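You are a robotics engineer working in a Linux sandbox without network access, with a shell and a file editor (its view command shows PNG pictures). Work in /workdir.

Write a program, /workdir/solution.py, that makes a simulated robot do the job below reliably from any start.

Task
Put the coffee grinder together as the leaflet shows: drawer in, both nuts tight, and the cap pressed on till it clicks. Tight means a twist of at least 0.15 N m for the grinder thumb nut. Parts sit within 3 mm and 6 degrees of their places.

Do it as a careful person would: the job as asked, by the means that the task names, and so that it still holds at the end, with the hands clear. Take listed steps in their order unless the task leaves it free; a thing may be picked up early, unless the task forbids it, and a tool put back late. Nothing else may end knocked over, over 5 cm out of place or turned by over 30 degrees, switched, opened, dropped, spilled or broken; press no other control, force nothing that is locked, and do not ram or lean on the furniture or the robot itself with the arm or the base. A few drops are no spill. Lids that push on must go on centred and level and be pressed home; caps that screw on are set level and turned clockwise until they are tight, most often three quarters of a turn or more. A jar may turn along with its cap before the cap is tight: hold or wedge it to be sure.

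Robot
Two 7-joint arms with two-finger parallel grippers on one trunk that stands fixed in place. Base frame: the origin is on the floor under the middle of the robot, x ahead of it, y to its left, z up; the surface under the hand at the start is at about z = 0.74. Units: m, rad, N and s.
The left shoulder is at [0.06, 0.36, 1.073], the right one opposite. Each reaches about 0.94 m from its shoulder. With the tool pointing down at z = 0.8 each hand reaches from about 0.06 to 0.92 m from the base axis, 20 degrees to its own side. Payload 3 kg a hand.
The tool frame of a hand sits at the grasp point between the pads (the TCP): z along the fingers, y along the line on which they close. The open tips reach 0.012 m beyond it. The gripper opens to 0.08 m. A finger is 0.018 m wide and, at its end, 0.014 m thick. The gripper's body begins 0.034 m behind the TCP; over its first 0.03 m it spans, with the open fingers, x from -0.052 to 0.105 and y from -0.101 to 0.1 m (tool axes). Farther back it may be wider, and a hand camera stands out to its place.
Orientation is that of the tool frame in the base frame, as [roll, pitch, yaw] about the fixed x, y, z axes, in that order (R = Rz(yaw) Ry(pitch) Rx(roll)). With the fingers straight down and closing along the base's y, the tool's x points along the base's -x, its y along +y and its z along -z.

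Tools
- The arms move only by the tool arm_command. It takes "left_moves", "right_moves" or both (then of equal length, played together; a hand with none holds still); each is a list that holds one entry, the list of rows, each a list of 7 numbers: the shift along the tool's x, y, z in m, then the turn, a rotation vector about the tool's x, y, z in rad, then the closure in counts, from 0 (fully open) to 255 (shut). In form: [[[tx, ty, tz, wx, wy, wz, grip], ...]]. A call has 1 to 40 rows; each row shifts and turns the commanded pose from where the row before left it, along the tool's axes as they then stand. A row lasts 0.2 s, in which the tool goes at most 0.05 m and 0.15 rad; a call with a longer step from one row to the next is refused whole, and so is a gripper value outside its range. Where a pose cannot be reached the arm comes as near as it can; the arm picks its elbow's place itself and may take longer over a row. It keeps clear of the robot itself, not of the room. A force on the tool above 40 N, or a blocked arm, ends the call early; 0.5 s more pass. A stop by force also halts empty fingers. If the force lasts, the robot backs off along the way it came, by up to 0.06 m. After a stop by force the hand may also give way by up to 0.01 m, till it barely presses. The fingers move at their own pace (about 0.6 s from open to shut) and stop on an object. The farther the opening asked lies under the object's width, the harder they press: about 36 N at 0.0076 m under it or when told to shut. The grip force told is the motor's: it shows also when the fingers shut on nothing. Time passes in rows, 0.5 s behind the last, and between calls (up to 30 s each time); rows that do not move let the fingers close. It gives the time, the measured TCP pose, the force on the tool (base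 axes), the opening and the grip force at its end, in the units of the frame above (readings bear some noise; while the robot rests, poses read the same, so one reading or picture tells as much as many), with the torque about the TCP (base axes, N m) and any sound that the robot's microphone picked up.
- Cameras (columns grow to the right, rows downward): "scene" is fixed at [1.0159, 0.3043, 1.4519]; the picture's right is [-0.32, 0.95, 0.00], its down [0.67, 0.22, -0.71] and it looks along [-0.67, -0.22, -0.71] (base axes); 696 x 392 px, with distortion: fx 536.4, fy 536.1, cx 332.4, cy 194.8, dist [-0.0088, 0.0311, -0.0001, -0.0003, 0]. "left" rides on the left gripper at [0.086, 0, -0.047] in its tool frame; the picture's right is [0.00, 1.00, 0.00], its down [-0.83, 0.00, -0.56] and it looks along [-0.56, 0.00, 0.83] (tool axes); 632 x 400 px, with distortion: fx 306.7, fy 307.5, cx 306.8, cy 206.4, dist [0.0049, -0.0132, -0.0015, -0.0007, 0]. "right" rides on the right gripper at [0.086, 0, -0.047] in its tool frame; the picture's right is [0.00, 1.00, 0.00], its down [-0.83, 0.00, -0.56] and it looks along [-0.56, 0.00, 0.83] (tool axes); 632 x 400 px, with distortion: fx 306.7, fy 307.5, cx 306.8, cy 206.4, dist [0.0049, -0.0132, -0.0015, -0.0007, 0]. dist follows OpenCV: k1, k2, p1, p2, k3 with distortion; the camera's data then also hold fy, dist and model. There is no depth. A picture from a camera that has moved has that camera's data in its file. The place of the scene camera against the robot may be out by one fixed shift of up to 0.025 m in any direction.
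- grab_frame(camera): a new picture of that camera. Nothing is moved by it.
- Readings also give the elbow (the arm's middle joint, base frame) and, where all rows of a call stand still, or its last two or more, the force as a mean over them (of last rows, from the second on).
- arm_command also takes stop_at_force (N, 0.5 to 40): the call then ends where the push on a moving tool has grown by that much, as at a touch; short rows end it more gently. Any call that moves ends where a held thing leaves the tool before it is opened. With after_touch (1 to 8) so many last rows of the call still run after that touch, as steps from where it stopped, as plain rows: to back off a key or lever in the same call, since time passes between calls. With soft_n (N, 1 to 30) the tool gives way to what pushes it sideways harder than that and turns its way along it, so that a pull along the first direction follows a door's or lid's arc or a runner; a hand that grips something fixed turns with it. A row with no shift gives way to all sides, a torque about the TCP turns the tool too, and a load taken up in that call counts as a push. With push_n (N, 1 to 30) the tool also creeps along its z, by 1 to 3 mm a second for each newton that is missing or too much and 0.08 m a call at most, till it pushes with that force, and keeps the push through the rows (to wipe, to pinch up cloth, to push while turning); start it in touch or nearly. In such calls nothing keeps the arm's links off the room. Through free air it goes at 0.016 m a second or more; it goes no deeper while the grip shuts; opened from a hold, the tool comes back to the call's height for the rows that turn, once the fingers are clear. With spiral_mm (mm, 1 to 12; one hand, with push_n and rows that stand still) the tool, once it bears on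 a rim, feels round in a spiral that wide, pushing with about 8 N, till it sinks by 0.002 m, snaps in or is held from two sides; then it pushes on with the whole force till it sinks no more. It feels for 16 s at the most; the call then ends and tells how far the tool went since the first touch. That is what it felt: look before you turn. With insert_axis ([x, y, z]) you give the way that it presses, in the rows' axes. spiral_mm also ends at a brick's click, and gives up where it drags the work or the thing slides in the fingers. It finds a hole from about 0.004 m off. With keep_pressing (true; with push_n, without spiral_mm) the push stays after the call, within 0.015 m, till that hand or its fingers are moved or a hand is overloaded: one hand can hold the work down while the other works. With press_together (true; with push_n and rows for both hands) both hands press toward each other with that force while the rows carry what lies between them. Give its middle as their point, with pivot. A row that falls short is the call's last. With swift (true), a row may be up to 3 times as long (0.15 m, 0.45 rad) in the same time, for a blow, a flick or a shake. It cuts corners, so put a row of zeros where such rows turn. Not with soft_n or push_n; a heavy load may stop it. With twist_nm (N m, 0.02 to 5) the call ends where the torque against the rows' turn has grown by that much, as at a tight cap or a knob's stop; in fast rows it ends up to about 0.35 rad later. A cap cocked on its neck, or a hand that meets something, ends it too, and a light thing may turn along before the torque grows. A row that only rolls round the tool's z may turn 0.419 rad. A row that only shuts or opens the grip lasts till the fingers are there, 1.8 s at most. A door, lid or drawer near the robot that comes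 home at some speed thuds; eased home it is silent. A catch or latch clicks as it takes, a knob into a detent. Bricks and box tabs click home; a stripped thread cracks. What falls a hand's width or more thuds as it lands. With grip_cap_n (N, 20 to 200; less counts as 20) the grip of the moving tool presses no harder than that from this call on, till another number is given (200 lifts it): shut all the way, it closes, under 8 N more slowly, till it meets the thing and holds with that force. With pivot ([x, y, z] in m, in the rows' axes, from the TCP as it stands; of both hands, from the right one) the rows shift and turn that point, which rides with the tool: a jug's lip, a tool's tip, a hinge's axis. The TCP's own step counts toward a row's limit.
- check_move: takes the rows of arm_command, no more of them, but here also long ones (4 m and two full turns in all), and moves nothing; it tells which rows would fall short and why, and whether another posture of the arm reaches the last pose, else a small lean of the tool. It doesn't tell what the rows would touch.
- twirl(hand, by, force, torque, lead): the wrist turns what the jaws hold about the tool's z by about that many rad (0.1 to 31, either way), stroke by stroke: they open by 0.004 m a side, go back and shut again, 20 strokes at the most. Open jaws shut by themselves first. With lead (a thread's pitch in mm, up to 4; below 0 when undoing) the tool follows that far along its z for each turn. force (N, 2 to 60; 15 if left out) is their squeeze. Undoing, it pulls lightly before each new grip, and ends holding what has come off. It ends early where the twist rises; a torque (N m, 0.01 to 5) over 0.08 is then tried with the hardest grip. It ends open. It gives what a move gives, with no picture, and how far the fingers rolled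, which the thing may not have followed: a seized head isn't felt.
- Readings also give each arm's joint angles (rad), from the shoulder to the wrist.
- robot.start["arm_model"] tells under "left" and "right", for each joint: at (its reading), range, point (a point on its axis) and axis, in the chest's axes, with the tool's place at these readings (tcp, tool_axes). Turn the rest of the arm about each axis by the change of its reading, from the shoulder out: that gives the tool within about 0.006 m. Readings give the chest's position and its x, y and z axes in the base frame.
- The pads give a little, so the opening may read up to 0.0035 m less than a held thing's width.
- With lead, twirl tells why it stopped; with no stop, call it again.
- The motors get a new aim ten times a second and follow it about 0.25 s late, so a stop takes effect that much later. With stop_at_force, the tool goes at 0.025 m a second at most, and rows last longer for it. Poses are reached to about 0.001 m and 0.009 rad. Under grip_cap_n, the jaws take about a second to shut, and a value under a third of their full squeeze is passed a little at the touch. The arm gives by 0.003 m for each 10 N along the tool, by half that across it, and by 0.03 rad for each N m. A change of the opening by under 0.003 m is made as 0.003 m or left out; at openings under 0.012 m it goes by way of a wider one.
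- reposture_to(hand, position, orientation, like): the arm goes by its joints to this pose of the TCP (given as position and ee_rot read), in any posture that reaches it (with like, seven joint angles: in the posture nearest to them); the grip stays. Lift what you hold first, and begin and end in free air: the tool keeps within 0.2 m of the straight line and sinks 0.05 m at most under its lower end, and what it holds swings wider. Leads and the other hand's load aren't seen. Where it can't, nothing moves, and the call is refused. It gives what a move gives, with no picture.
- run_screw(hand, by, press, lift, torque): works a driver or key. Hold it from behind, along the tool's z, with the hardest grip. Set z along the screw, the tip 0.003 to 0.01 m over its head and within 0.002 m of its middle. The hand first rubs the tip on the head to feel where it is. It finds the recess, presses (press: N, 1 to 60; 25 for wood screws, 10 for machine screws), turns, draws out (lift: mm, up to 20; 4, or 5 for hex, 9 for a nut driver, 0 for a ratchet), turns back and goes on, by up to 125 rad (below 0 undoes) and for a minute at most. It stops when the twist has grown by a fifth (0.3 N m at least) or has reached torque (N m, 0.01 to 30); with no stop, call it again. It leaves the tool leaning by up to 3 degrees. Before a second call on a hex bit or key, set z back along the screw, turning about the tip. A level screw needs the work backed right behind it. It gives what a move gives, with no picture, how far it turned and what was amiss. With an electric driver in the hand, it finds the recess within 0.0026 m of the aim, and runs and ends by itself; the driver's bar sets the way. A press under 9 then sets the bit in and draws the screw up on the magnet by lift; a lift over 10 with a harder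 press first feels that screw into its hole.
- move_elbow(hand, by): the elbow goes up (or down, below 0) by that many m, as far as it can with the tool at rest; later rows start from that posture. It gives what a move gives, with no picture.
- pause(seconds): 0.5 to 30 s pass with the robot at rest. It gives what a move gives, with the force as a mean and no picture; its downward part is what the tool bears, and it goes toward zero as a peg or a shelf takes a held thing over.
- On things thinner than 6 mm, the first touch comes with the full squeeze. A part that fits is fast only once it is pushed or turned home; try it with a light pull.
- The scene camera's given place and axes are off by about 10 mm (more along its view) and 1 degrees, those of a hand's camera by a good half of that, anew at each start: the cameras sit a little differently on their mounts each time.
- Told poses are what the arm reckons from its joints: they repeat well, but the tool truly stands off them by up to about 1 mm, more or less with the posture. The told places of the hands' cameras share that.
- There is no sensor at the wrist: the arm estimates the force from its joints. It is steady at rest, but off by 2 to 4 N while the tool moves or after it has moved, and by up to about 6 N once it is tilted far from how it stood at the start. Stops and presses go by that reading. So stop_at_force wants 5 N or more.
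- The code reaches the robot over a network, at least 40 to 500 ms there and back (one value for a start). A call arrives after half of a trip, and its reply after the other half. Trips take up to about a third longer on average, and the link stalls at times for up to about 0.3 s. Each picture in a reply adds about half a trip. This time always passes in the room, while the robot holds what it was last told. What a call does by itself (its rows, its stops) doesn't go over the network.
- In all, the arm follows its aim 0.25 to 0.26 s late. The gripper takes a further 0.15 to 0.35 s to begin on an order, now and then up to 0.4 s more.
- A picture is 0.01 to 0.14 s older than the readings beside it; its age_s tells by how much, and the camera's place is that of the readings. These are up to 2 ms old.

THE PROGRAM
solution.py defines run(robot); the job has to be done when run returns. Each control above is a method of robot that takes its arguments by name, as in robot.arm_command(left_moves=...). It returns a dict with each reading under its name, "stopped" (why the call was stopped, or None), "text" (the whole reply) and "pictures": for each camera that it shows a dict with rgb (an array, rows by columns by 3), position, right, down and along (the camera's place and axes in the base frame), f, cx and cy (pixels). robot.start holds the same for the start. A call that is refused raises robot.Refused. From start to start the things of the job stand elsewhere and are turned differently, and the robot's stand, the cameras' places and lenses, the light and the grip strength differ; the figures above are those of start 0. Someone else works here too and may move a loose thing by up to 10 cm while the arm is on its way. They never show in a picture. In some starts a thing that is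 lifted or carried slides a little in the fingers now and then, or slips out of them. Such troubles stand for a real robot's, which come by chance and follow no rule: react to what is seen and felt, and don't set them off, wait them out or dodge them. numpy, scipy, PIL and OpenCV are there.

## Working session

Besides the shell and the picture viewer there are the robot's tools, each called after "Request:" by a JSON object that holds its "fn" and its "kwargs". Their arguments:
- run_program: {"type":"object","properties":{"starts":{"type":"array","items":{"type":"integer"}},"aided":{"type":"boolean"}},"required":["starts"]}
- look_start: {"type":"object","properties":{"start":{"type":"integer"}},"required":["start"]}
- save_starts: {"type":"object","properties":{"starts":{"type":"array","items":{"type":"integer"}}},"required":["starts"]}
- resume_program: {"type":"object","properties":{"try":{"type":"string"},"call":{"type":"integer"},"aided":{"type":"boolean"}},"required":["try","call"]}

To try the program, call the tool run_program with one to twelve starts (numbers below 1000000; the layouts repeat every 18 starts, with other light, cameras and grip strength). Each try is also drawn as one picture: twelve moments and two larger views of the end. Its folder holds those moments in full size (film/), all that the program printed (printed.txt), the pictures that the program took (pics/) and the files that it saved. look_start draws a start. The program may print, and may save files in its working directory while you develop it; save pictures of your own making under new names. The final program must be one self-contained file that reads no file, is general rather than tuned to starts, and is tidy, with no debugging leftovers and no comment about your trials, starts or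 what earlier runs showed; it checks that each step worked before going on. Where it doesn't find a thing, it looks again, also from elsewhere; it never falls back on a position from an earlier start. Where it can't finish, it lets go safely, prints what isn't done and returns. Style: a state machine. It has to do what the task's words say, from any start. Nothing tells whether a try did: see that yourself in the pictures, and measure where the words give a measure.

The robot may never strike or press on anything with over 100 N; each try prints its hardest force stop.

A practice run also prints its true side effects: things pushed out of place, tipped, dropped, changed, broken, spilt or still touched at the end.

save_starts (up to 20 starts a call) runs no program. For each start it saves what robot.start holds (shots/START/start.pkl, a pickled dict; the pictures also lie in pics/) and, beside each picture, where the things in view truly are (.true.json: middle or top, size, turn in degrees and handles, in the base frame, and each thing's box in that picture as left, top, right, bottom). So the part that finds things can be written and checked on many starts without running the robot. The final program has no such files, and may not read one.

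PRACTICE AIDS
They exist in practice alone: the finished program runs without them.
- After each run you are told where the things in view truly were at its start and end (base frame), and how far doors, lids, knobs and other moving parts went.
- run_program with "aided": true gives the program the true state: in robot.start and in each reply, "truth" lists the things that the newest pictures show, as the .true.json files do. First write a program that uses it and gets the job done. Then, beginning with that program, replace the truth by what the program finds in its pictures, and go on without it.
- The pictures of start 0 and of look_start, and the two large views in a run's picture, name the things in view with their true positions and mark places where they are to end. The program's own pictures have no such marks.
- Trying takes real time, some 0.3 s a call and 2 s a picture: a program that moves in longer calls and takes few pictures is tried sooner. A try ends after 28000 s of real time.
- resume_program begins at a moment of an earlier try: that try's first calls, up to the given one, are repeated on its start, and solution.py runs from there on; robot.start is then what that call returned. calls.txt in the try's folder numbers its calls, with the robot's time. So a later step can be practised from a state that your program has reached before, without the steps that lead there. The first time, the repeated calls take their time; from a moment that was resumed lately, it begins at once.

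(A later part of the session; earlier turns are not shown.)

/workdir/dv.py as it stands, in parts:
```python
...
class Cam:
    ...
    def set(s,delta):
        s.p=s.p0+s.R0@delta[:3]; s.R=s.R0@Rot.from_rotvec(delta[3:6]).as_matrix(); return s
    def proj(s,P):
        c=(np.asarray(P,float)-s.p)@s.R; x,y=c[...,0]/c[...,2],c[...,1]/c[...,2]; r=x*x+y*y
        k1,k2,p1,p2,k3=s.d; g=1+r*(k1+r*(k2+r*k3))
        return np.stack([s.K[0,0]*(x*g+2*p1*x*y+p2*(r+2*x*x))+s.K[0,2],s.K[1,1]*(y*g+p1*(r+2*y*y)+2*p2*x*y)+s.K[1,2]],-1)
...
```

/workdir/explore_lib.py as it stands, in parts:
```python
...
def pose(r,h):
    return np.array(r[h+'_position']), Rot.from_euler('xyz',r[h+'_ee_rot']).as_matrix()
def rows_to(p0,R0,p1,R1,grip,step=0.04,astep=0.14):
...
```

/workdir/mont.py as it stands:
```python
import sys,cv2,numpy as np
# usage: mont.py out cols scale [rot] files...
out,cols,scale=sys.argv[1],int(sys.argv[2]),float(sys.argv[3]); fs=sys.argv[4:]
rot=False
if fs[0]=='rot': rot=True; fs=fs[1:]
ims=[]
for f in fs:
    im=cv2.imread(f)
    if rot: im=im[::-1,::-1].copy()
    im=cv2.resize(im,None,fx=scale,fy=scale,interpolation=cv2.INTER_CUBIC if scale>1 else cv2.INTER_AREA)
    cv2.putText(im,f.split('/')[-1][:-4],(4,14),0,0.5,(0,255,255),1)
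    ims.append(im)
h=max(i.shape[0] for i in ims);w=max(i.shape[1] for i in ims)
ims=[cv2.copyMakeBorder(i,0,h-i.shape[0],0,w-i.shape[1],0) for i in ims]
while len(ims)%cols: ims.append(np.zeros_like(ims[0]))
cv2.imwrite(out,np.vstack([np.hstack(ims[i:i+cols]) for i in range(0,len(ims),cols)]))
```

Request:
{"fn": "run_program", "kwargs": {"starts": [0]}}

```text
start 0: the program ran to its end; ended at 43 s after 36 calls; force stops 0; side effects: none; picture: runs/006_start0/film.png
truly, at the start (base frame, m): grinder case middle [0.513, -0.052, 0.805], turned -90.0 degrees; grounds drawer middle [0.476, 0.104, 0.758], turned -127.0 degrees; grinding ring middle [0.33, -0.009, 0.752], turned -113.0 degrees; grinder spindle middle [0.632, -0.095, 0.798], turned 180.0 degrees; brass hopper middle [0.654, 0.035, 0.758], turned -9.0 degrees; green bridge middle [0.32, -0.092, 0.756], turned -161.0 degrees; black spacer middle [0.4, 0.01, 0.75], turned 27.0 degrees; grinder crank middle [0.643, 0.161, 0.759], turned 29.0 degrees; grinder thumb nut middle [0.439, 0.199, 0.747], turned 69.0 degrees; grinder thumb nut middle [0.38, 0.111, 0.747], turned -43.0 degrees; red dome cap middle [0.349, 0.049, 0.748], turned 176.0 degrees; grinder leaflet middle [0.533, -0.242, 0.873], turned -179.0 degrees; box leaflet middle [0.58, -0.456, 0.873], turned 0.0 degrees; spindle block middle [0.632, -0.095, 0.75], turned 180.0 degrees; bridge rest middle [0.32, -0.092, 0.746], turned -161.0 degrees; enamel clock face middle [0.845, -0.275, 0.754], turned 180.0 degrees
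truly, at the end (base frame, m): grinder case middle [0.513, -0.052, 0.805], turned -90.0 degrees; grounds drawer middle [0.476, 0.104, 0.758], turned -127.0 degrees; grinding ring middle [0.33, -0.009, 0.752], turned -113.0 degrees; grinder spindle middle [0.632, -0.095, 0.798], turned 180.0 degrees; brass hopper middle [0.654, 0.035, 0.758], turned -9.0 degrees; green bridge middle [0.32, -0.092, 0.756], turned -161.0 degrees; black spacer middle [0.4, 0.01, 0.75], turned 27.0 degrees; grinder crank middle [0.643, 0.161, 0.759], turned 29.0 degrees; grinder thumb nut middle [0.439, 0.199, 0.747], turned 69.0 degrees; grinder thumb nut middle [0.38, 0.111, 0.747], turned -43.0 degrees; red dome cap middle [0.349, 0.049, 0.748], turned 176.0 degrees; bridge rest middle [0.32, -0.092, 0.746], turned -161.0 degrees; grinder leaflet middle [0.533, -0.242, 0.873], turned -179.0 degrees; spindle block middle [0.632, -0.095, 0.75], turned 180.0 degrees; box leaflet middle [0.58, -0.456, 0.873], turned 0.0 degrees
go right [ 0.5  -0.15  1.12] err [-0.0002  0.      0.0004] [-0.002  0.    -0.002] None [] t 1.2 F [-1.2, 0.7, -0.5] q [0.227, -0.22, 0.204, 2.18, 0.045, 1.176, 0.41] 3.2
go left [0.5    0.0957 1.2   ] err [-0.0005  0.0005  0.0003] [-0.003 -0.003 -0.002] None [] t 4.5 F [-0.4, 0.8, -1.3] q [0.386, -0.314, -0.105, 2.292, 1.117, 1.121, -1.803] 7.2
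go right [ 0.5  -0.15  1.12] err [ 0.0002 -0.0003  0.0003] [-0.001  0.002  0.004] None [] t 6.8 F [-0.3, 2.8, -0.2] q [0.297, -0.216, 0.138, 2.18, 0.031, 1.176, -0.368] 4.6
go right [ 0.5  -0.15  1.12] err [-0.0001  0.0002 -0.0001] [-0.002  0.002 -0.002] None [] t 9.0 F [0.4, 1.0, -1.8] q [0.365, -0.213, 0.075, 2.18, 0.016, 1.176, -1.134] 4.3
go right [ 0.5  -0.15  1.12] err [-0.0002  0.0002 -0.0002] [ 0.001 -0.008 -0.006] None [] t 13.4 F [-0.2, 1.6, -1.9] q [0.147, -0.229, 0.279, 2.189, 0.065, 1.166, 1.185] 8.8
go right [ 0.5  -0.15  1.12] err [ 0.0002  0.0006 -0.0003] [0.005 0.004 0.006] None [] t 15.5 F [-0.1, -1.3, -1.7] q [0.072, -0.227, 0.346, 2.18, 0.089, 1.178, 1.939] 4.2
go right [ 0.5  -0.15  1.12] err [-0.0011 -0.0001  0.0005] [-0.005  0.004 -0.001] None [] t 17.7 F [-1.6, -0.7, -0.9] q [0.058, 0.161, 0.321, 1.719, 0.169, 1.833, 1.958] 4.0
go right [ 0.5  -0.15  1.12] err [ 0.0006 -0.0003 -0.0003] [ 0.003 -0.004 -0.005] None [] t 20.7 F [-1.8, 2.9, 0.4] q [-0.026, -0.229, 0.112, 2.429, 1.337, 1.302, 0.984] 5.4
go right [ 0.4 -0.5  1.2] err [ 0.0017 -0.0005  0.0004] [-0.002  0.004  0.004] None [] t 24.5 F [-1.3, 1.1, 0.9] q [-0.176, -0.609, -0.162, 2.311, -0.094, 1.436, -0.298] 7.3
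100 0.049 0.1 25.8
180 0.024 0.0 27.3
230 0.008 0.1 28.9
255 0.0 27.9 30.5
every row is in reach
go left [0.6342 0.0655 0.9258] err [ 0.0004  0.0013 -0.0003] [ 0.003 -0.002 -0.004] None [] t 33.3 F [-1.4, 1.9, -0.4] q [0.436, 0.454, -0.061, 1.857, 0.635, 0.883, -1.883] 5.3
every row is in reach
go left [0.5078 0.1025 0.926 ] err [ 0.0008 -0.001   0.0003] [ 0.003 -0.     0.001] None [] t 36.0 F [-0.4, 1.3, -0.7] q [0.443, 0.089, 0.023, 2.429, 1.026, 0.555, -1.902] 4.3
every row is in reach
go left [0.3994 0.0226 0.918 ] err [-0.0008 -0.0008  0.0005] [-0.003 -0.002  0.004] None [] t 40.6 F [0.2, 1.0, -1.5] q [2.416, 0.473, -1.4, 2.58, 1.48, 0.234, -0.902] 8.8
every row is in reach
go left [ 0.3773 -0.0397  0.8938] err [ 0.0009 -0.0001 -0.0003] [-0.001  0.006  0.001] None [] t 42.7 F [0.1, 2.3, -1.0] q [2.442, 0.909, -1.326, 2.436, 1.173, 0.508, 0.157] 4.1
```

```bash
cd /workdir; P=runs/006_start0/pics; F=($(ls $P/*.png | grep -v /000)); python3 mont.py v/a.png 3 1.0 rot ${F[@]:0:9}; python3 mont.py v/b.png 2 1.2 rot ${F[@]:9:6}
```

```text
(no output)
```

View /workdir/v/a.png

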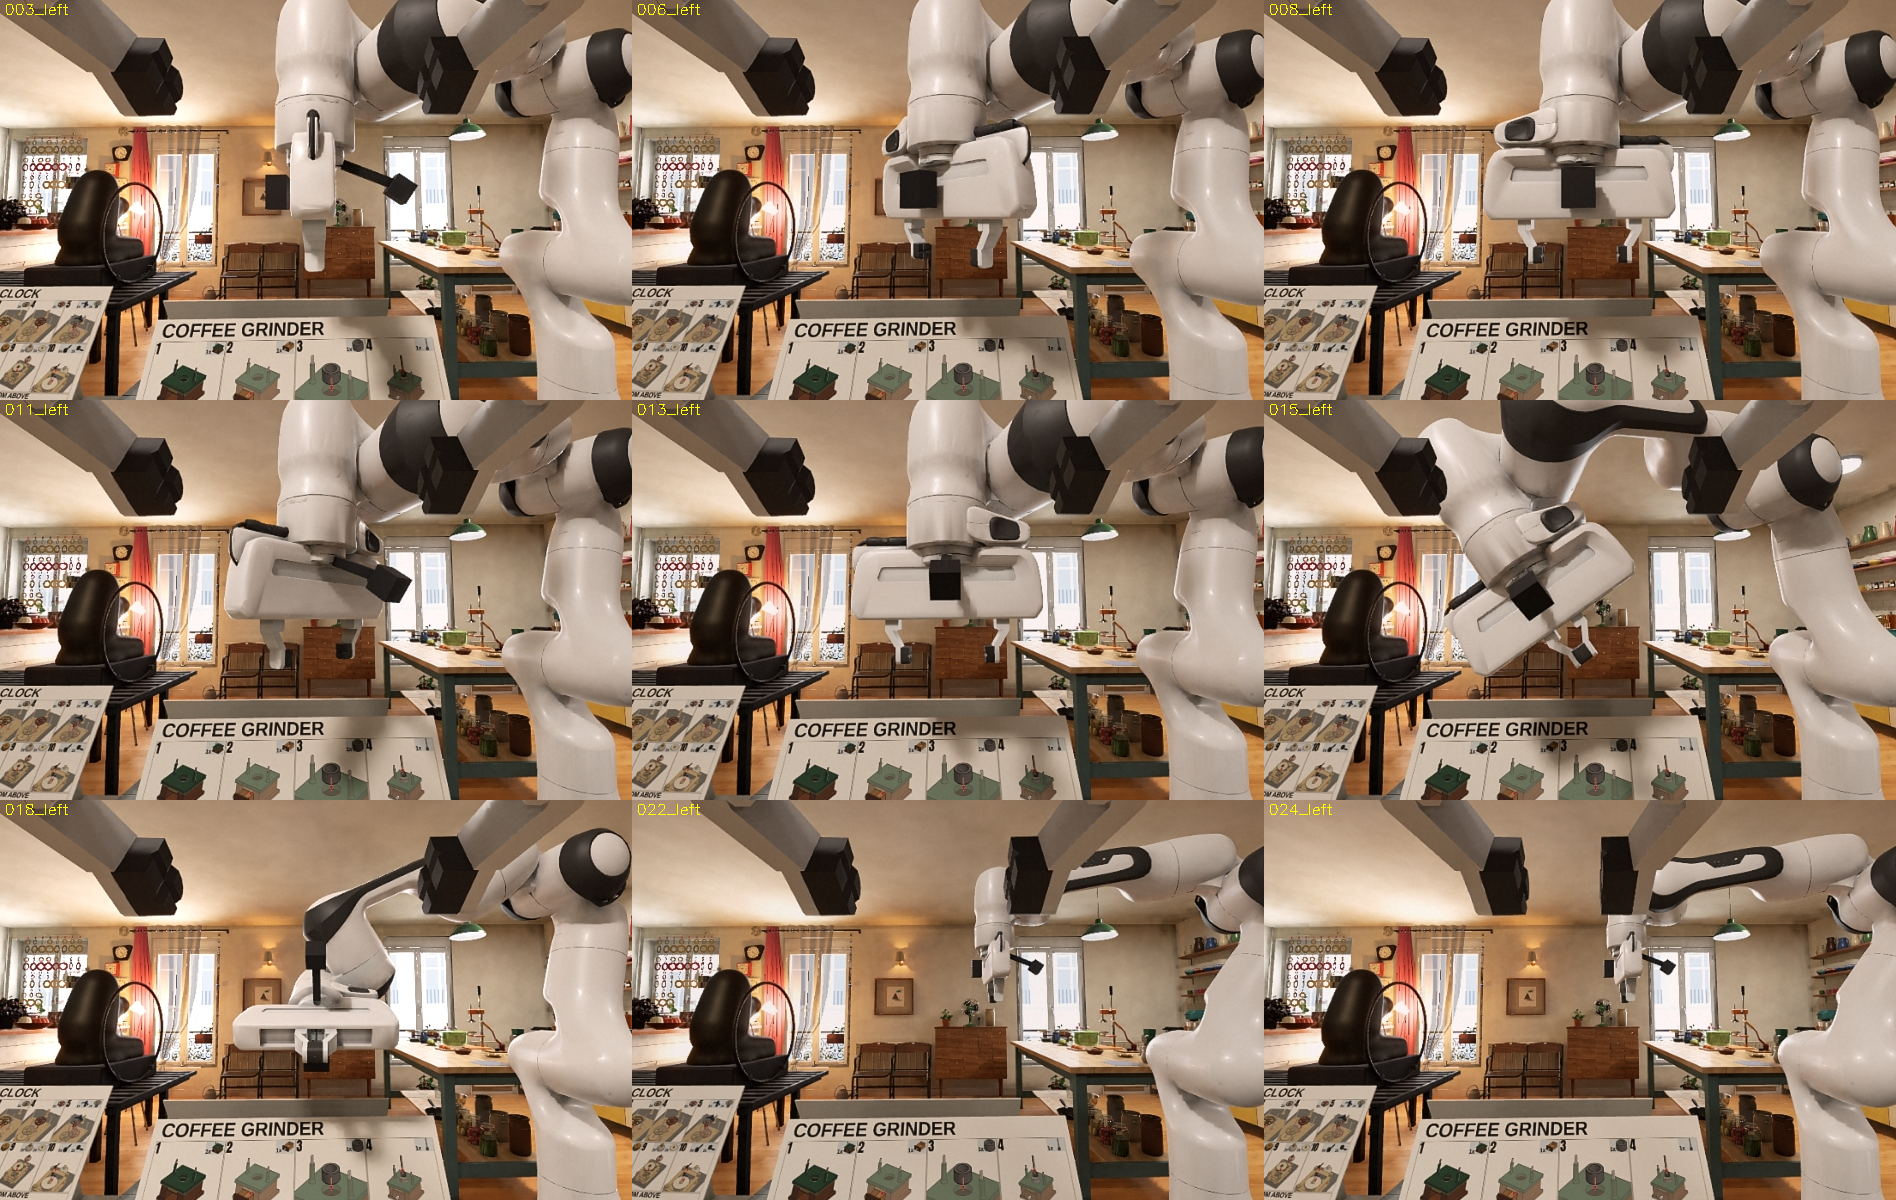

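View /workdir/v/b.png

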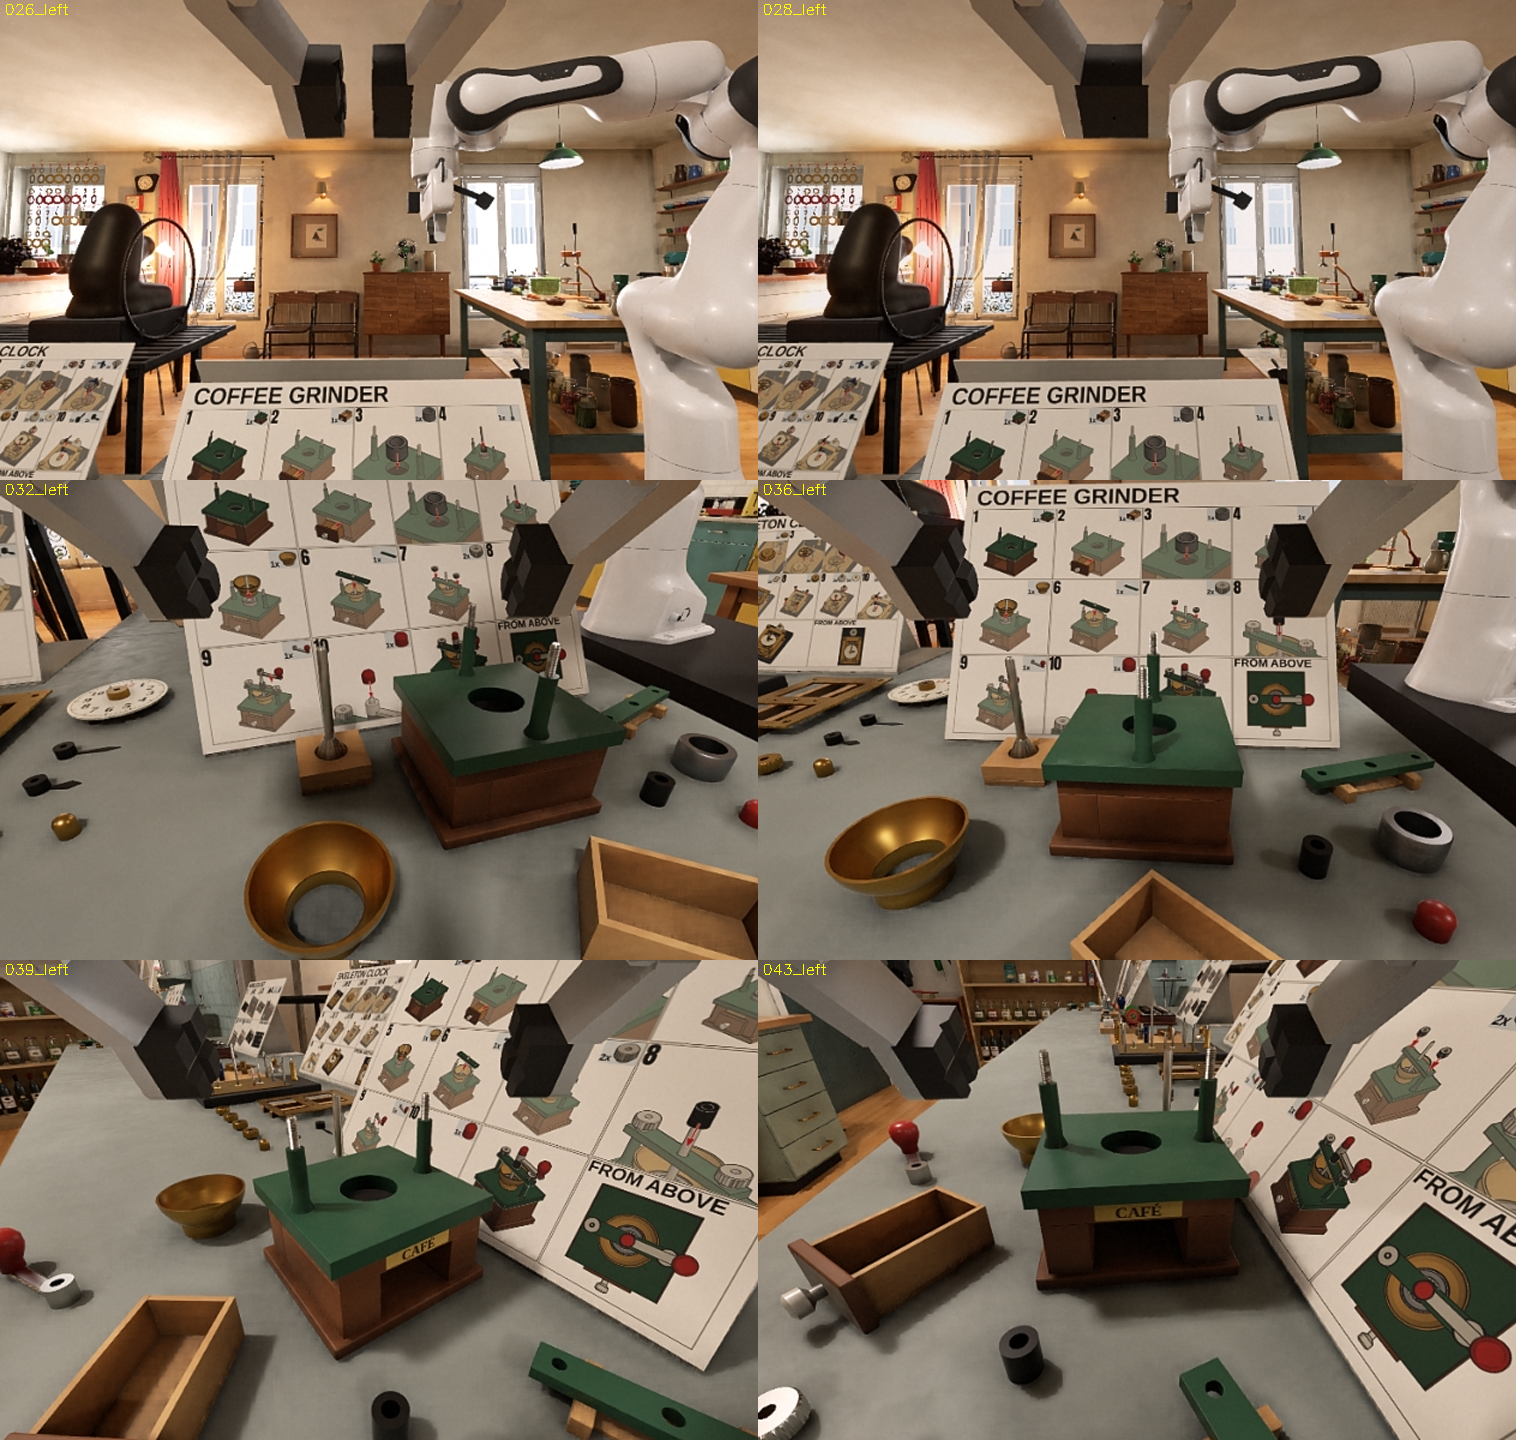

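```bash
cd /workdir; cat >> dv.py <<'E'
def rect(cam,O,U,V,ur,vr,res,grid=0.01):
    us=np.arange(ur[0],ur[1],res); vs=np.arange(vr[1],vr[0],-res)
    P=np.array(O)+us[None,:,None]*np.array(U)+vs[:,None,None]*np.array(V)
    uv=cam.proj(P).astype(np.float32)
    im=cv2.remap(cam.pic['rgb'][:,:,::-1],uv[...,0],uv[...,1],cv2.INTER_CUBIC)
    im=(255*(im/255.)**0.7).astype(np.uint8); ov=im.copy()
    if grid:
        for u in np.arange(np.ceil(ur[0]/grid),ur[1]/grid):
            c=int(round((u*grid-ur[0])/res)); cv2.line(ov,(c,0),(c,9999),(255,255,0),1); cv2.putText(im,'%d'%round(u*grid*1000),(c+1,10),0,0.33,(0,0,255)); cv2.putText(ov,'%d'%round(u*grid*1000),(c+1,10),0,0.33,(0,0,255))
        for v in np.arange(np.ceil(vr[0]/grid),vr[1]/grid):
            c=int(round((vr[1]-v*grid)/res)); cv2.line(ov,(0,c),(9999,c),(255,255,0),1); cv2.putText(im,'%d'%round(v*grid*1000),(1,c-1),0,0.33,(0,0,255)); cv2.putText(ov,'%d'%round(v*grid*1000),(1,c-1),0,0.33,(0,0,255))
    return cv2.addWeighted(im,0.75,ov,0.25,0)
def pose(r,h): return np.array(r[h+'_position']), Rot.from_euler('xyz',r[h+'_ee_rot']).as_matrix()
def hcat(ims):
    h=max(i.shape[0] for i in ims); return np.hstack([cv2.copyMakeBorder(i,0,h-i.shape[0],0,2,0) for i in ims])
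def vcat(ims):
    w=max(i.shape[1] for i in ims); return np.vstack([cv2.copyMakeBorder(i,0,2,0,w-i.shape[1],0) for i in ims])
E
python3 - <<'E'
from dv import *
d=np.load('delta0.npy'); L=pickle.load(open('runs/006_start0/log.pkl','rb'))
c=Cam(L[0]['pic'],d); p,R=pose(L[0]['r'],'right')
a=rect(c,p,R[:,0],-R[:,2],(-.08,.13),(-.03,.2),0.0003)
c=Cam(L[2]['pic'],d); p,R=pose(L[2]['r'],'right')
b=rect(c,p,R[:,1],-R[:,2],(-.13,.13),(-.03,.2),0.0003)
cv2.imwrite('v/a.png',hcat([a,b]))
c=Cam(L[-1]['pic'],d)
O=np.array([0.513,-0.052,0.74])
a=rect(c,O+[-0.054,0,0],[0,-1,0],[0,0,1],(-.075,.075),(-.005,.085),0.0002)
b=rect(c,O,[0,-1,0],[0,0,1],(-.075,.075),(.06,.14),0.0002)
c=Cam(L[-4]['pic'],d); S=np.array([0.632,-0.095,0.74]); u=np.cross([0,0,1],c.p-S); u/=np.linalg.norm(u)
e=rect(c,S,u,[0,0,1],(-.04,.04),(-.005,.12),0.00015)
cv2.imwrite('v/b.png',hcat([vcat([b,a]),e]))
E
```

```text
(no output)
```

View /workdir/v/a.png

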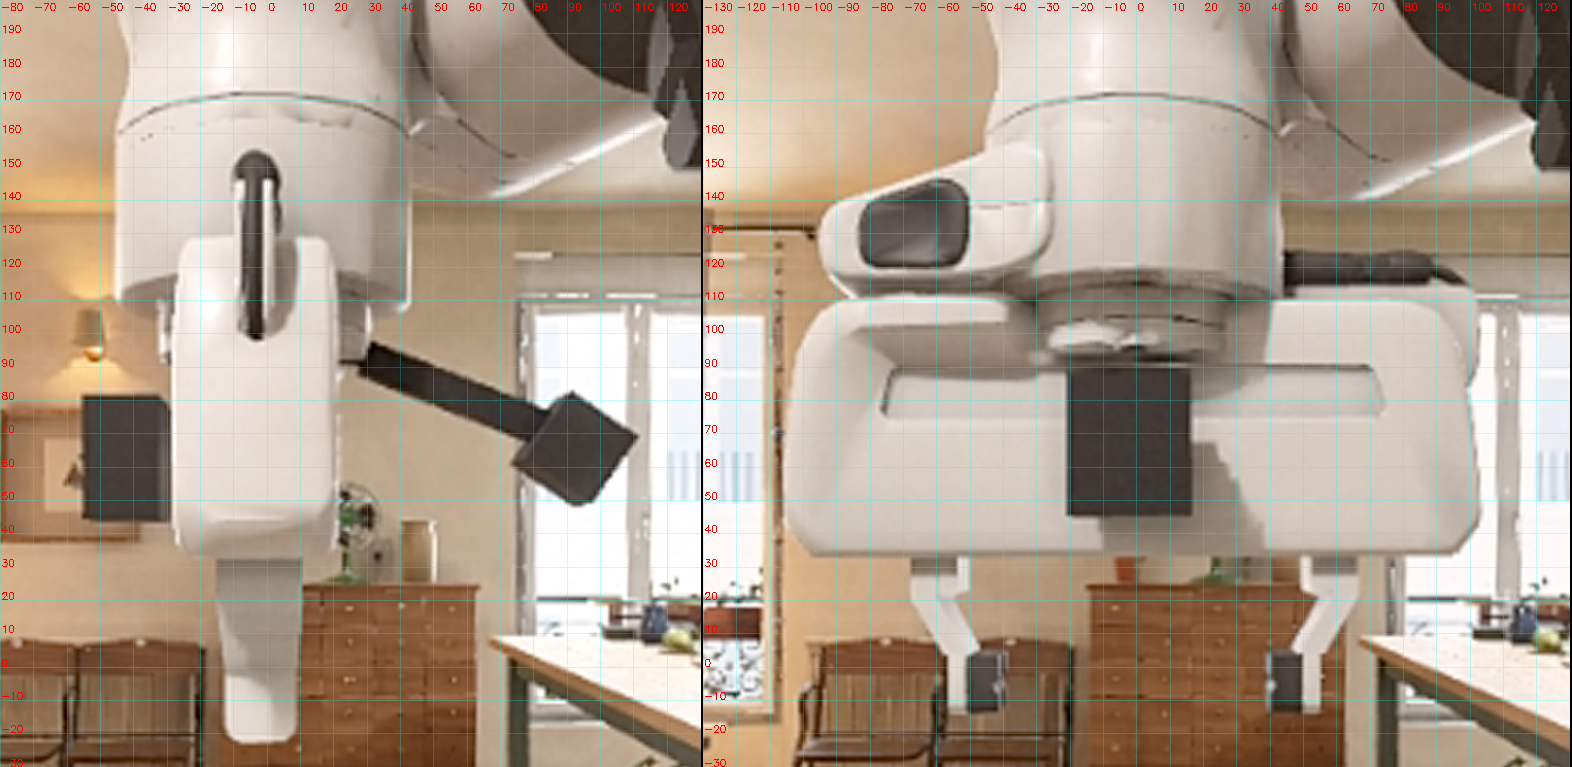

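View /workdir/v/b.png

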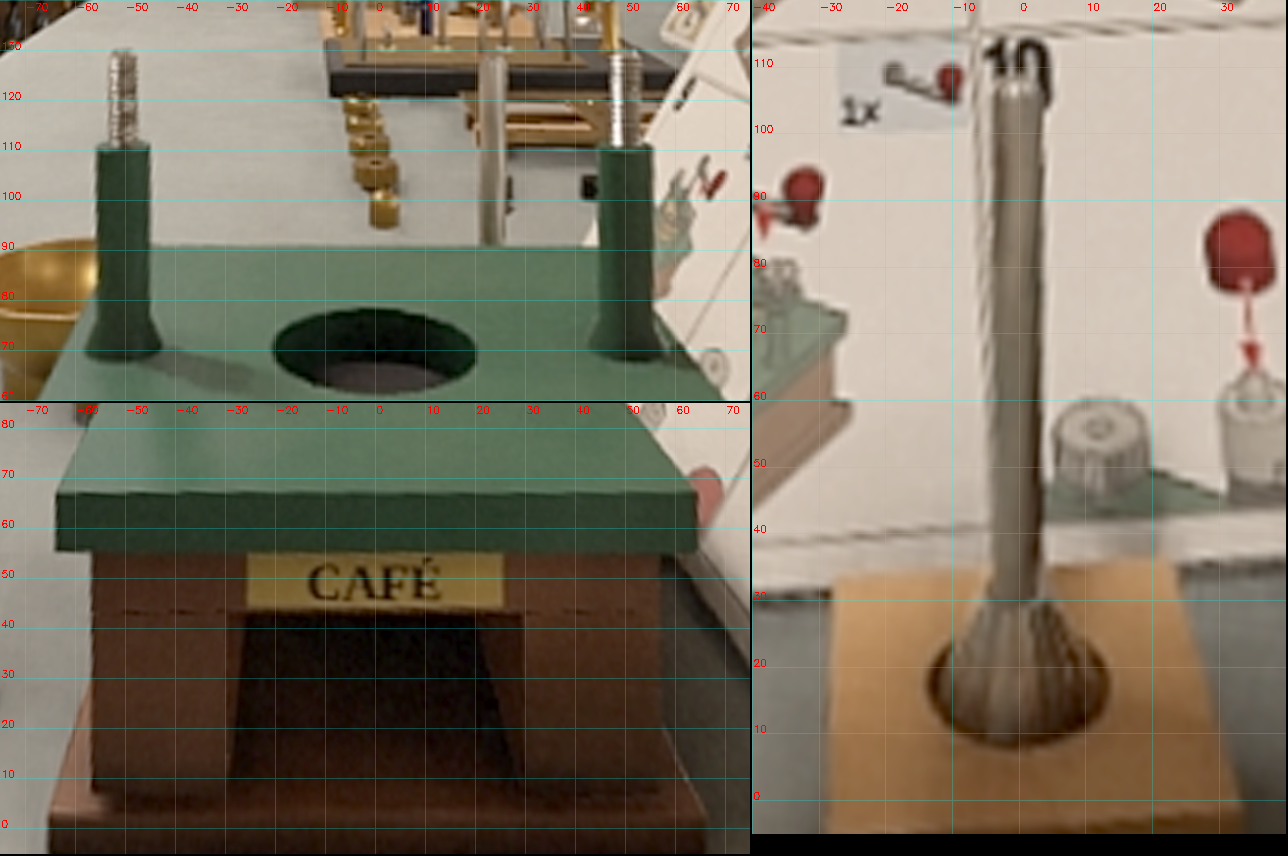

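```bash
cd /workdir; cat > meas.py <<'E'
from dv import *
import sys
from scipy.ndimage import map_coordinates
def Tm(p=(0,0,0),w=(0,0,0)):
    T=np.eye(4);T[:3,:3]=Rot.from_rotvec(w).as_matrix();T[:3,3]=p;return T
def ap(T,P): return P@T[:3,:3].T+T[:3,3]
class Box:
    def __init__(s,x0,x1,y0,y1,z0,z1):
        s.lo=np.array([x0,y0,z0])/1e3; s.hi=np.array([x1,y1,z1])/1e3
    def sd(s,P):
        q=np.maximum(s.lo-P,P-s.hi); return np.linalg.norm(np.maximum(q,0),axis=-1)+np.minimum(q.max(-1),0)
    def edges(s,eye):
        P=[];T=[];t=np.linspace(.08,.92,14)
        for a in range(3):
            for i in (0,1):
                for j in (0,1):
                    u=np.zeros((len(t),3));u[:,a]=t;u[:,(a+1)%3]=i;u[:,(a+2)%3]=j
                    P.append(s.lo+u*(s.hi-s.lo));T.append(np.tile(np.eye(3)[a],(len(t),1)))
        return np.vstack(P),np.vstack(T)
class Lathe:
    def __init__(s,prof,at=(0,0,0),w=(0,0,0),smooth=()):
        s.p=np.array(prof,float)/1e3; s.T=Tm(np.array(at)/1e3,w); s.smooth=smooth
    def sd(s,P):
        L=(P-s.T[:3,3])@s.T[:3,:3]; r=np.hypot(L[...,0],L[...,1]); z=L[...,2]
        d=np.full(r.shape,1.); ins=np.zeros(r.shape,bool)
        for a,b in zip(s.p,np.roll(s.p,-1,0)):
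            if a[0]==b[0]==0: continue
            e=b-a; t=np.clip(((r-a[0])*e[0]+(z-a[1])*e[1])/(e@e),0,1); d=np.minimum(d,np.hypot(r-a[0]-t*e[0],z-a[1]-t*e[1]))
            if e[1]: ins^=((a[1]>z)!=(b[1]>z))&(r<a[0]+(z-a[1])*e[0]/e[1])
        return np.where(ins,-d,d)
    def edges(s,eye):
        e=(eye-s.T[:3,3])@s.T[:3,:3]; D=np.hypot(e[0],e[1]); f0=np.arctan2(e[1],e[0]); P=[];T=[]
        th=np.linspace(0,2*np.pi,40,endpoint=False); t=np.linspace(.15,.85,6)
        for i,(a,b) in enumerate(zip(s.p,np.roll(s.p,-1,0))):
            if a[0]>0 and i not in s.smooth:
                P.append(np.c_[a[0]*np.cos(th),a[0]*np.sin(th),a[1]+0*th]);T.append(np.c_[-np.sin(th),np.cos(th),0*th])
            if abs(b[1]-a[1])>1e-5 and max(a[0],b[0])>0:
                k=(b[0]-a[0])/(b[1]-a[1]); c=(a[0]+k*(e[2]-a[1]))/D
                for sg in (-1,1):
                    f=f0+sg*np.arccos(np.clip(c,-1,1)); q=a+t[:,None]*(b-a)
                    P.append(np.c_[q[:,0]*np.cos(f),q[:,0]*np.sin(f),q[:,1]]);T.append(np.tile([k*np.cos(f),k*np.sin(f),1],(6,1))*(abs(c)<1))
        return ap(s.T,np.vstack(P)),np.vstack(T)@s.T[:3,:3].T
def edges(sol,eye):
    E=[s.edges(eye) for s in sol]; return np.vstack([e[0] for e in E]),np.vstack([e[1] for e in E])
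def visible(sol,P,eye):
    d=eye-P; d/=np.linalg.norm(d,axis=1)[:,None]; t=np.geomspace(0.0004,0.13,45)
    Q=P[:,None]+t[None,:,None]*d[:,None]
    return np.min([s.sd(Q).min(1) for s in sol],0)>-0.00008
def prep(pic):
    if 'img' not in pic: pic['img']=cv2.GaussianBlur(np.log(pic['rgb'].astype(np.float32)+25),(0,0),0.7)
    return pic['img']
def seek(img,uv,n,rng):
    t=np.arange(-rng-1,rng+1.01,0.5); tg=np.c_[-n[:,1],n[:,0]]
    pr=0
    for o in (-1.5,0,1.5):
        Q=(uv[:,None]+t[None,:,None]*n[:,None]+o*tg[:,None]).astype(np.float32)
        pr=pr+cv2.remap(img,Q[...,0],Q[...,1],cv2.INTER_CUBIC,borderMode=cv2.BORDER_REPLICATE)/3
    g=np.linalg.norm(pr[:,2:]-pr[:,:-2],axis=2); t=t[1:-1]
    pk=(g[:,1:-1]>=g[:,2:])&(g[:,1:-1]>g[:,:-2])
    sc=np.where(pk,g[:,1:-1]*np.exp(-.5*(t[1:-1]/rng)**2),0); i=sc.argmax(1)+1; k=np.arange(len(i))
    a,b,c=g[k,i-1],g[k,i],g[k,i+1]
    return t[i]+0.25*(a-c)/np.minimum(a-2*b+c,-1e-6), np.where(sc.max(1)>0,b,0)
def okpix(uv): return (uv[:,0]>3)&(uv[:,0]<628)&(uv[:,1]>3)&(uv[:,1]<396)&~((uv[:,1]>280)&((uv[:,0]<220)|(uv[:,0]>445)))
def fit(state,x,views,rngs,prior=None,pw=None):
    # state(x)->(solids,[ (cam,T) per view ])
    for rng in rngs:
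        sol,CT=state(x); obs=[]
        for c,T in CT:
            eye=ap(np.linalg.inv(T),c.p); P,Tg=edges(sol,eye); W=ap(T,P)
            uv=c.proj(W); d=c.proj(W+1e-4*Tg@T[:3,:3].T)-uv; l=np.linalg.norm(d,axis=1)
            k=np.flatnonzero((l>1e-3)&okpix(uv)&((W-c.p)@c.R[:,2]>0.03))
            if len(k): k=k[visible(sol,P[k],eye)]
            if not len(k): obs.append(None); continue
            n=np.c_[-d[k,1],d[k,0]]/l[k,None]; o,g=seek(prep(c.pic),uv[k],n,rng); m=g>0.04
            obs.append((k[m],n[m],(uv[k]+o[:,None]*n)[m],np.minimum(g[m]/0.15,1)))
        def res(x):
            sol,CT=state(x); o=[]
            for (c,T),ob in zip(CT,obs):
                if ob is None: continue
                P,_=edges(sol,ap(np.linalg.inv(T),c.p)); o.append(ob[3]*((c.proj(ap(T,P[ob[0]]))-ob[2])*ob[1]).sum(1))
            return np.concatenate(o)
        for it in range(2):
            r=res(x); J=np.array([(res(x+0.01*e)-r)/0.01 for e in np.eye(len(x))]).T
            for q in range(4):
                if q==0: dx=0*x
                w=1/(1+((r+J@dx)/(0.25*rng))**2); H=(J.T*w)@J+1e-2*np.eye(len(x))+np.diag(pw if pw is not None else 0*x); 
                dx=-np.linalg.solve(H,(J.T*w)@r+(pw*(x-prior) if pw is not None else 0))
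            x=x+dx
        print(rng,len(r),round(np.median(abs(r)),3),flush=True)
    return x,np.sqrt(np.diag(np.linalg.inv(H)))*0.4
def overlay(sol,c,T,sc=3,pad=12,maxs=620):
    eye=ap(np.linalg.inv(T),c.p); P,Tg=edges(sol,eye); k=visible(sol,P,eye)&(abs(Tg).sum(1)>0); uv=c.proj(ap(T,P[k]))
    lo=np.clip(uv.min(0)-pad,0,None).astype(int); hi=np.minimum(uv.max(0)+pad,[632,400]).astype(int)
    sc=min(sc,maxs/max(hi-lo))
    im=cv2.resize(c.pic['rgb'][lo[1]:hi[1],lo[0]:hi[0],::-1],None,fx=sc,fy=sc,interpolation=cv2.INTER_CUBIC); im=(255*(im/255.)**0.7).astype(np.uint8)
    for u in (uv-lo+.5)*sc-.5: cv2.circle(im,tuple(np.round(u*16).astype(int)),14,(255,0,255),-1,cv2.LINE_AA,4)
    return im
L4=pickle.load(open('runs/004_start0/log.pkl','rb')); L6=pickle.load(open('runs/006_start0/log.pkl','rb'))
PICS=[l['pic'] for l in L4]+[l['pic'] for l in L6[-4:]]
E
cat > m_case.py <<'E'
from meas import *
names='tx ty tz0 tz1 hr px pr pz sr sz bx by bz wx wy ox oz hy py'.split()
D0=np.array([64,62,60,72,21,51,5.5,111,3,131,64,62,8,58,54,29,43,0,0.])
def case(D):
    tx,ty,tz0,tz1,hr,px,pr,pz,sr,sz,bx,by,bz,wx,wy,ox,oz,hy,py=D
    S=[Box(-tx,tx,-ty,ty,tz0,tz1),Box(-bx,bx,-by,by,0,bz),Box(-wx,-ox,-wy,wy,bz,oz),Box(ox,wx,-wy,wy,bz,oz),Box(-wx,wx,-wy,wy,oz,tz0),Box(-ox,ox,wy-20,wy-1,bz,oz),
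       Lathe([(0,tz1-1),(hr,tz1-1.000001),(hr,tz1),(0,tz1+.0000001)],at=(0,hy,0),smooth=(1,))]
    for s in (-1,1): S.append(Lathe([(0,tz1+7),(pr,tz1+7),(pr,pz),(sr,pz),(sr,sz-1.5),(sr-1,sz),(0,sz)],at=(s*px,py,0),smooth=(1,3,4)))
    return S
views=[PICS[i] for i in (0,1,2,3,4,5,6,15,16,17,18)]
cams=[Cam(p) for p in views]; n=len(cams)
def state(x):
    T=Tm([0.513+x[0]/1e3,-0.052+x[1]/1e3,0.74],[0,0,-np.pi/2+x[2]/1e3]); D=x[9:9+len(D0)]; e=x[9+len(D0):].reshape(-1,6)
    return case(D),[(c.set((x[3:9]+e[i])/1e3),T) for i,c in enumerate(cams)]
x=np.r_[0,0,0,np.load('delta0.npy')*1e3,D0,np.zeros(6*n)]
pw=np.r_[np.zeros(9),np.full(len(D0),1.),np.tile([10,10,10,2,2,2],n)]
x,sd=fit(state,x,cams,[8,6,4,3,2,1.5],x.copy(),pw)
np.set_printoptions(precision=2,suppress=True,linewidth=150)
print(x[:9],sd[:9]); print({a:round(float(b),2) for a,b in zip(names,x[9:])}); print(x[9+len(D0):].reshape(-1,6))
np.save('delta0.npy',x[3:9]/1e3)
sol,CT=state(x); o=[overlay(sol,c,T) for c,T in CT]
cv2.imwrite('v/a.png',vcat([hcat([o[1],o[3],o[6]]),hcat([o[7],o[9],o[10]])]))
E
time python3 m_case.py
```

```text
8 5541 0.919
6 5820 0.711
4 5744 0.529
3 5702 0.449
2 5558 0.378
1.5 5405 0.34
[ -0.61   0.69  -0.11  -7.22   5.11  -3.65 -18.98  -6.05   5.07] [0.05 0.05 0.61 0.1  0.09 0.22 0.29 0.42 0.46]
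{'tx': 61.76, 'ty': 60.68, 'tz0': 59.91, 'tz1': 71.67, 'hr': 20.35, 'px': 50.03, 'pr': 4.56, 'pz': 113.05, 'sr': 3.01, 'sz': 130.16, 'bx': 63.33, 'by': 59.86, 'bz': 2.5, 'wx': 56.2, 'wy': 55.86, 'ox': 29.31, 'oz': 45.52, 'hy': -1.03, 'py': -0.88}
[[ 0.06 -0.19  0.02 -0.05  0.01  0.01]
 [-0.24  0.22 -0.02  0.22 -0.26  0.01]
 [ 0.01  0.22 -0.27  0.01 -0.19  0.16]
 [-0.09  0.37  0.24 -0.63 -0.39 -0.1 ]
 [-0.13  0.09  0.38 -0.18  0.46 -0.1 ]
 [-0.06 -0.06  0.1  -0.24 -0.02  0.2 ]
 [-0.01 -0.14  0.13  0.26 -0.11 -0.36]
 [ 0.02 -0.2  -0.28  0.1  -0.01  0.24]
 [ 0.32  0.04 -0.11 -0.14  0.4  -0.03]
 [-0.1  -0.1  -0.01  0.07 -0.12 -0.16]
 [ 0.22 -0.25 -0.18  0.57  0.21  0.13]]
real	0m28.620s
user	0m28.634s
sys	0m0.328s
```

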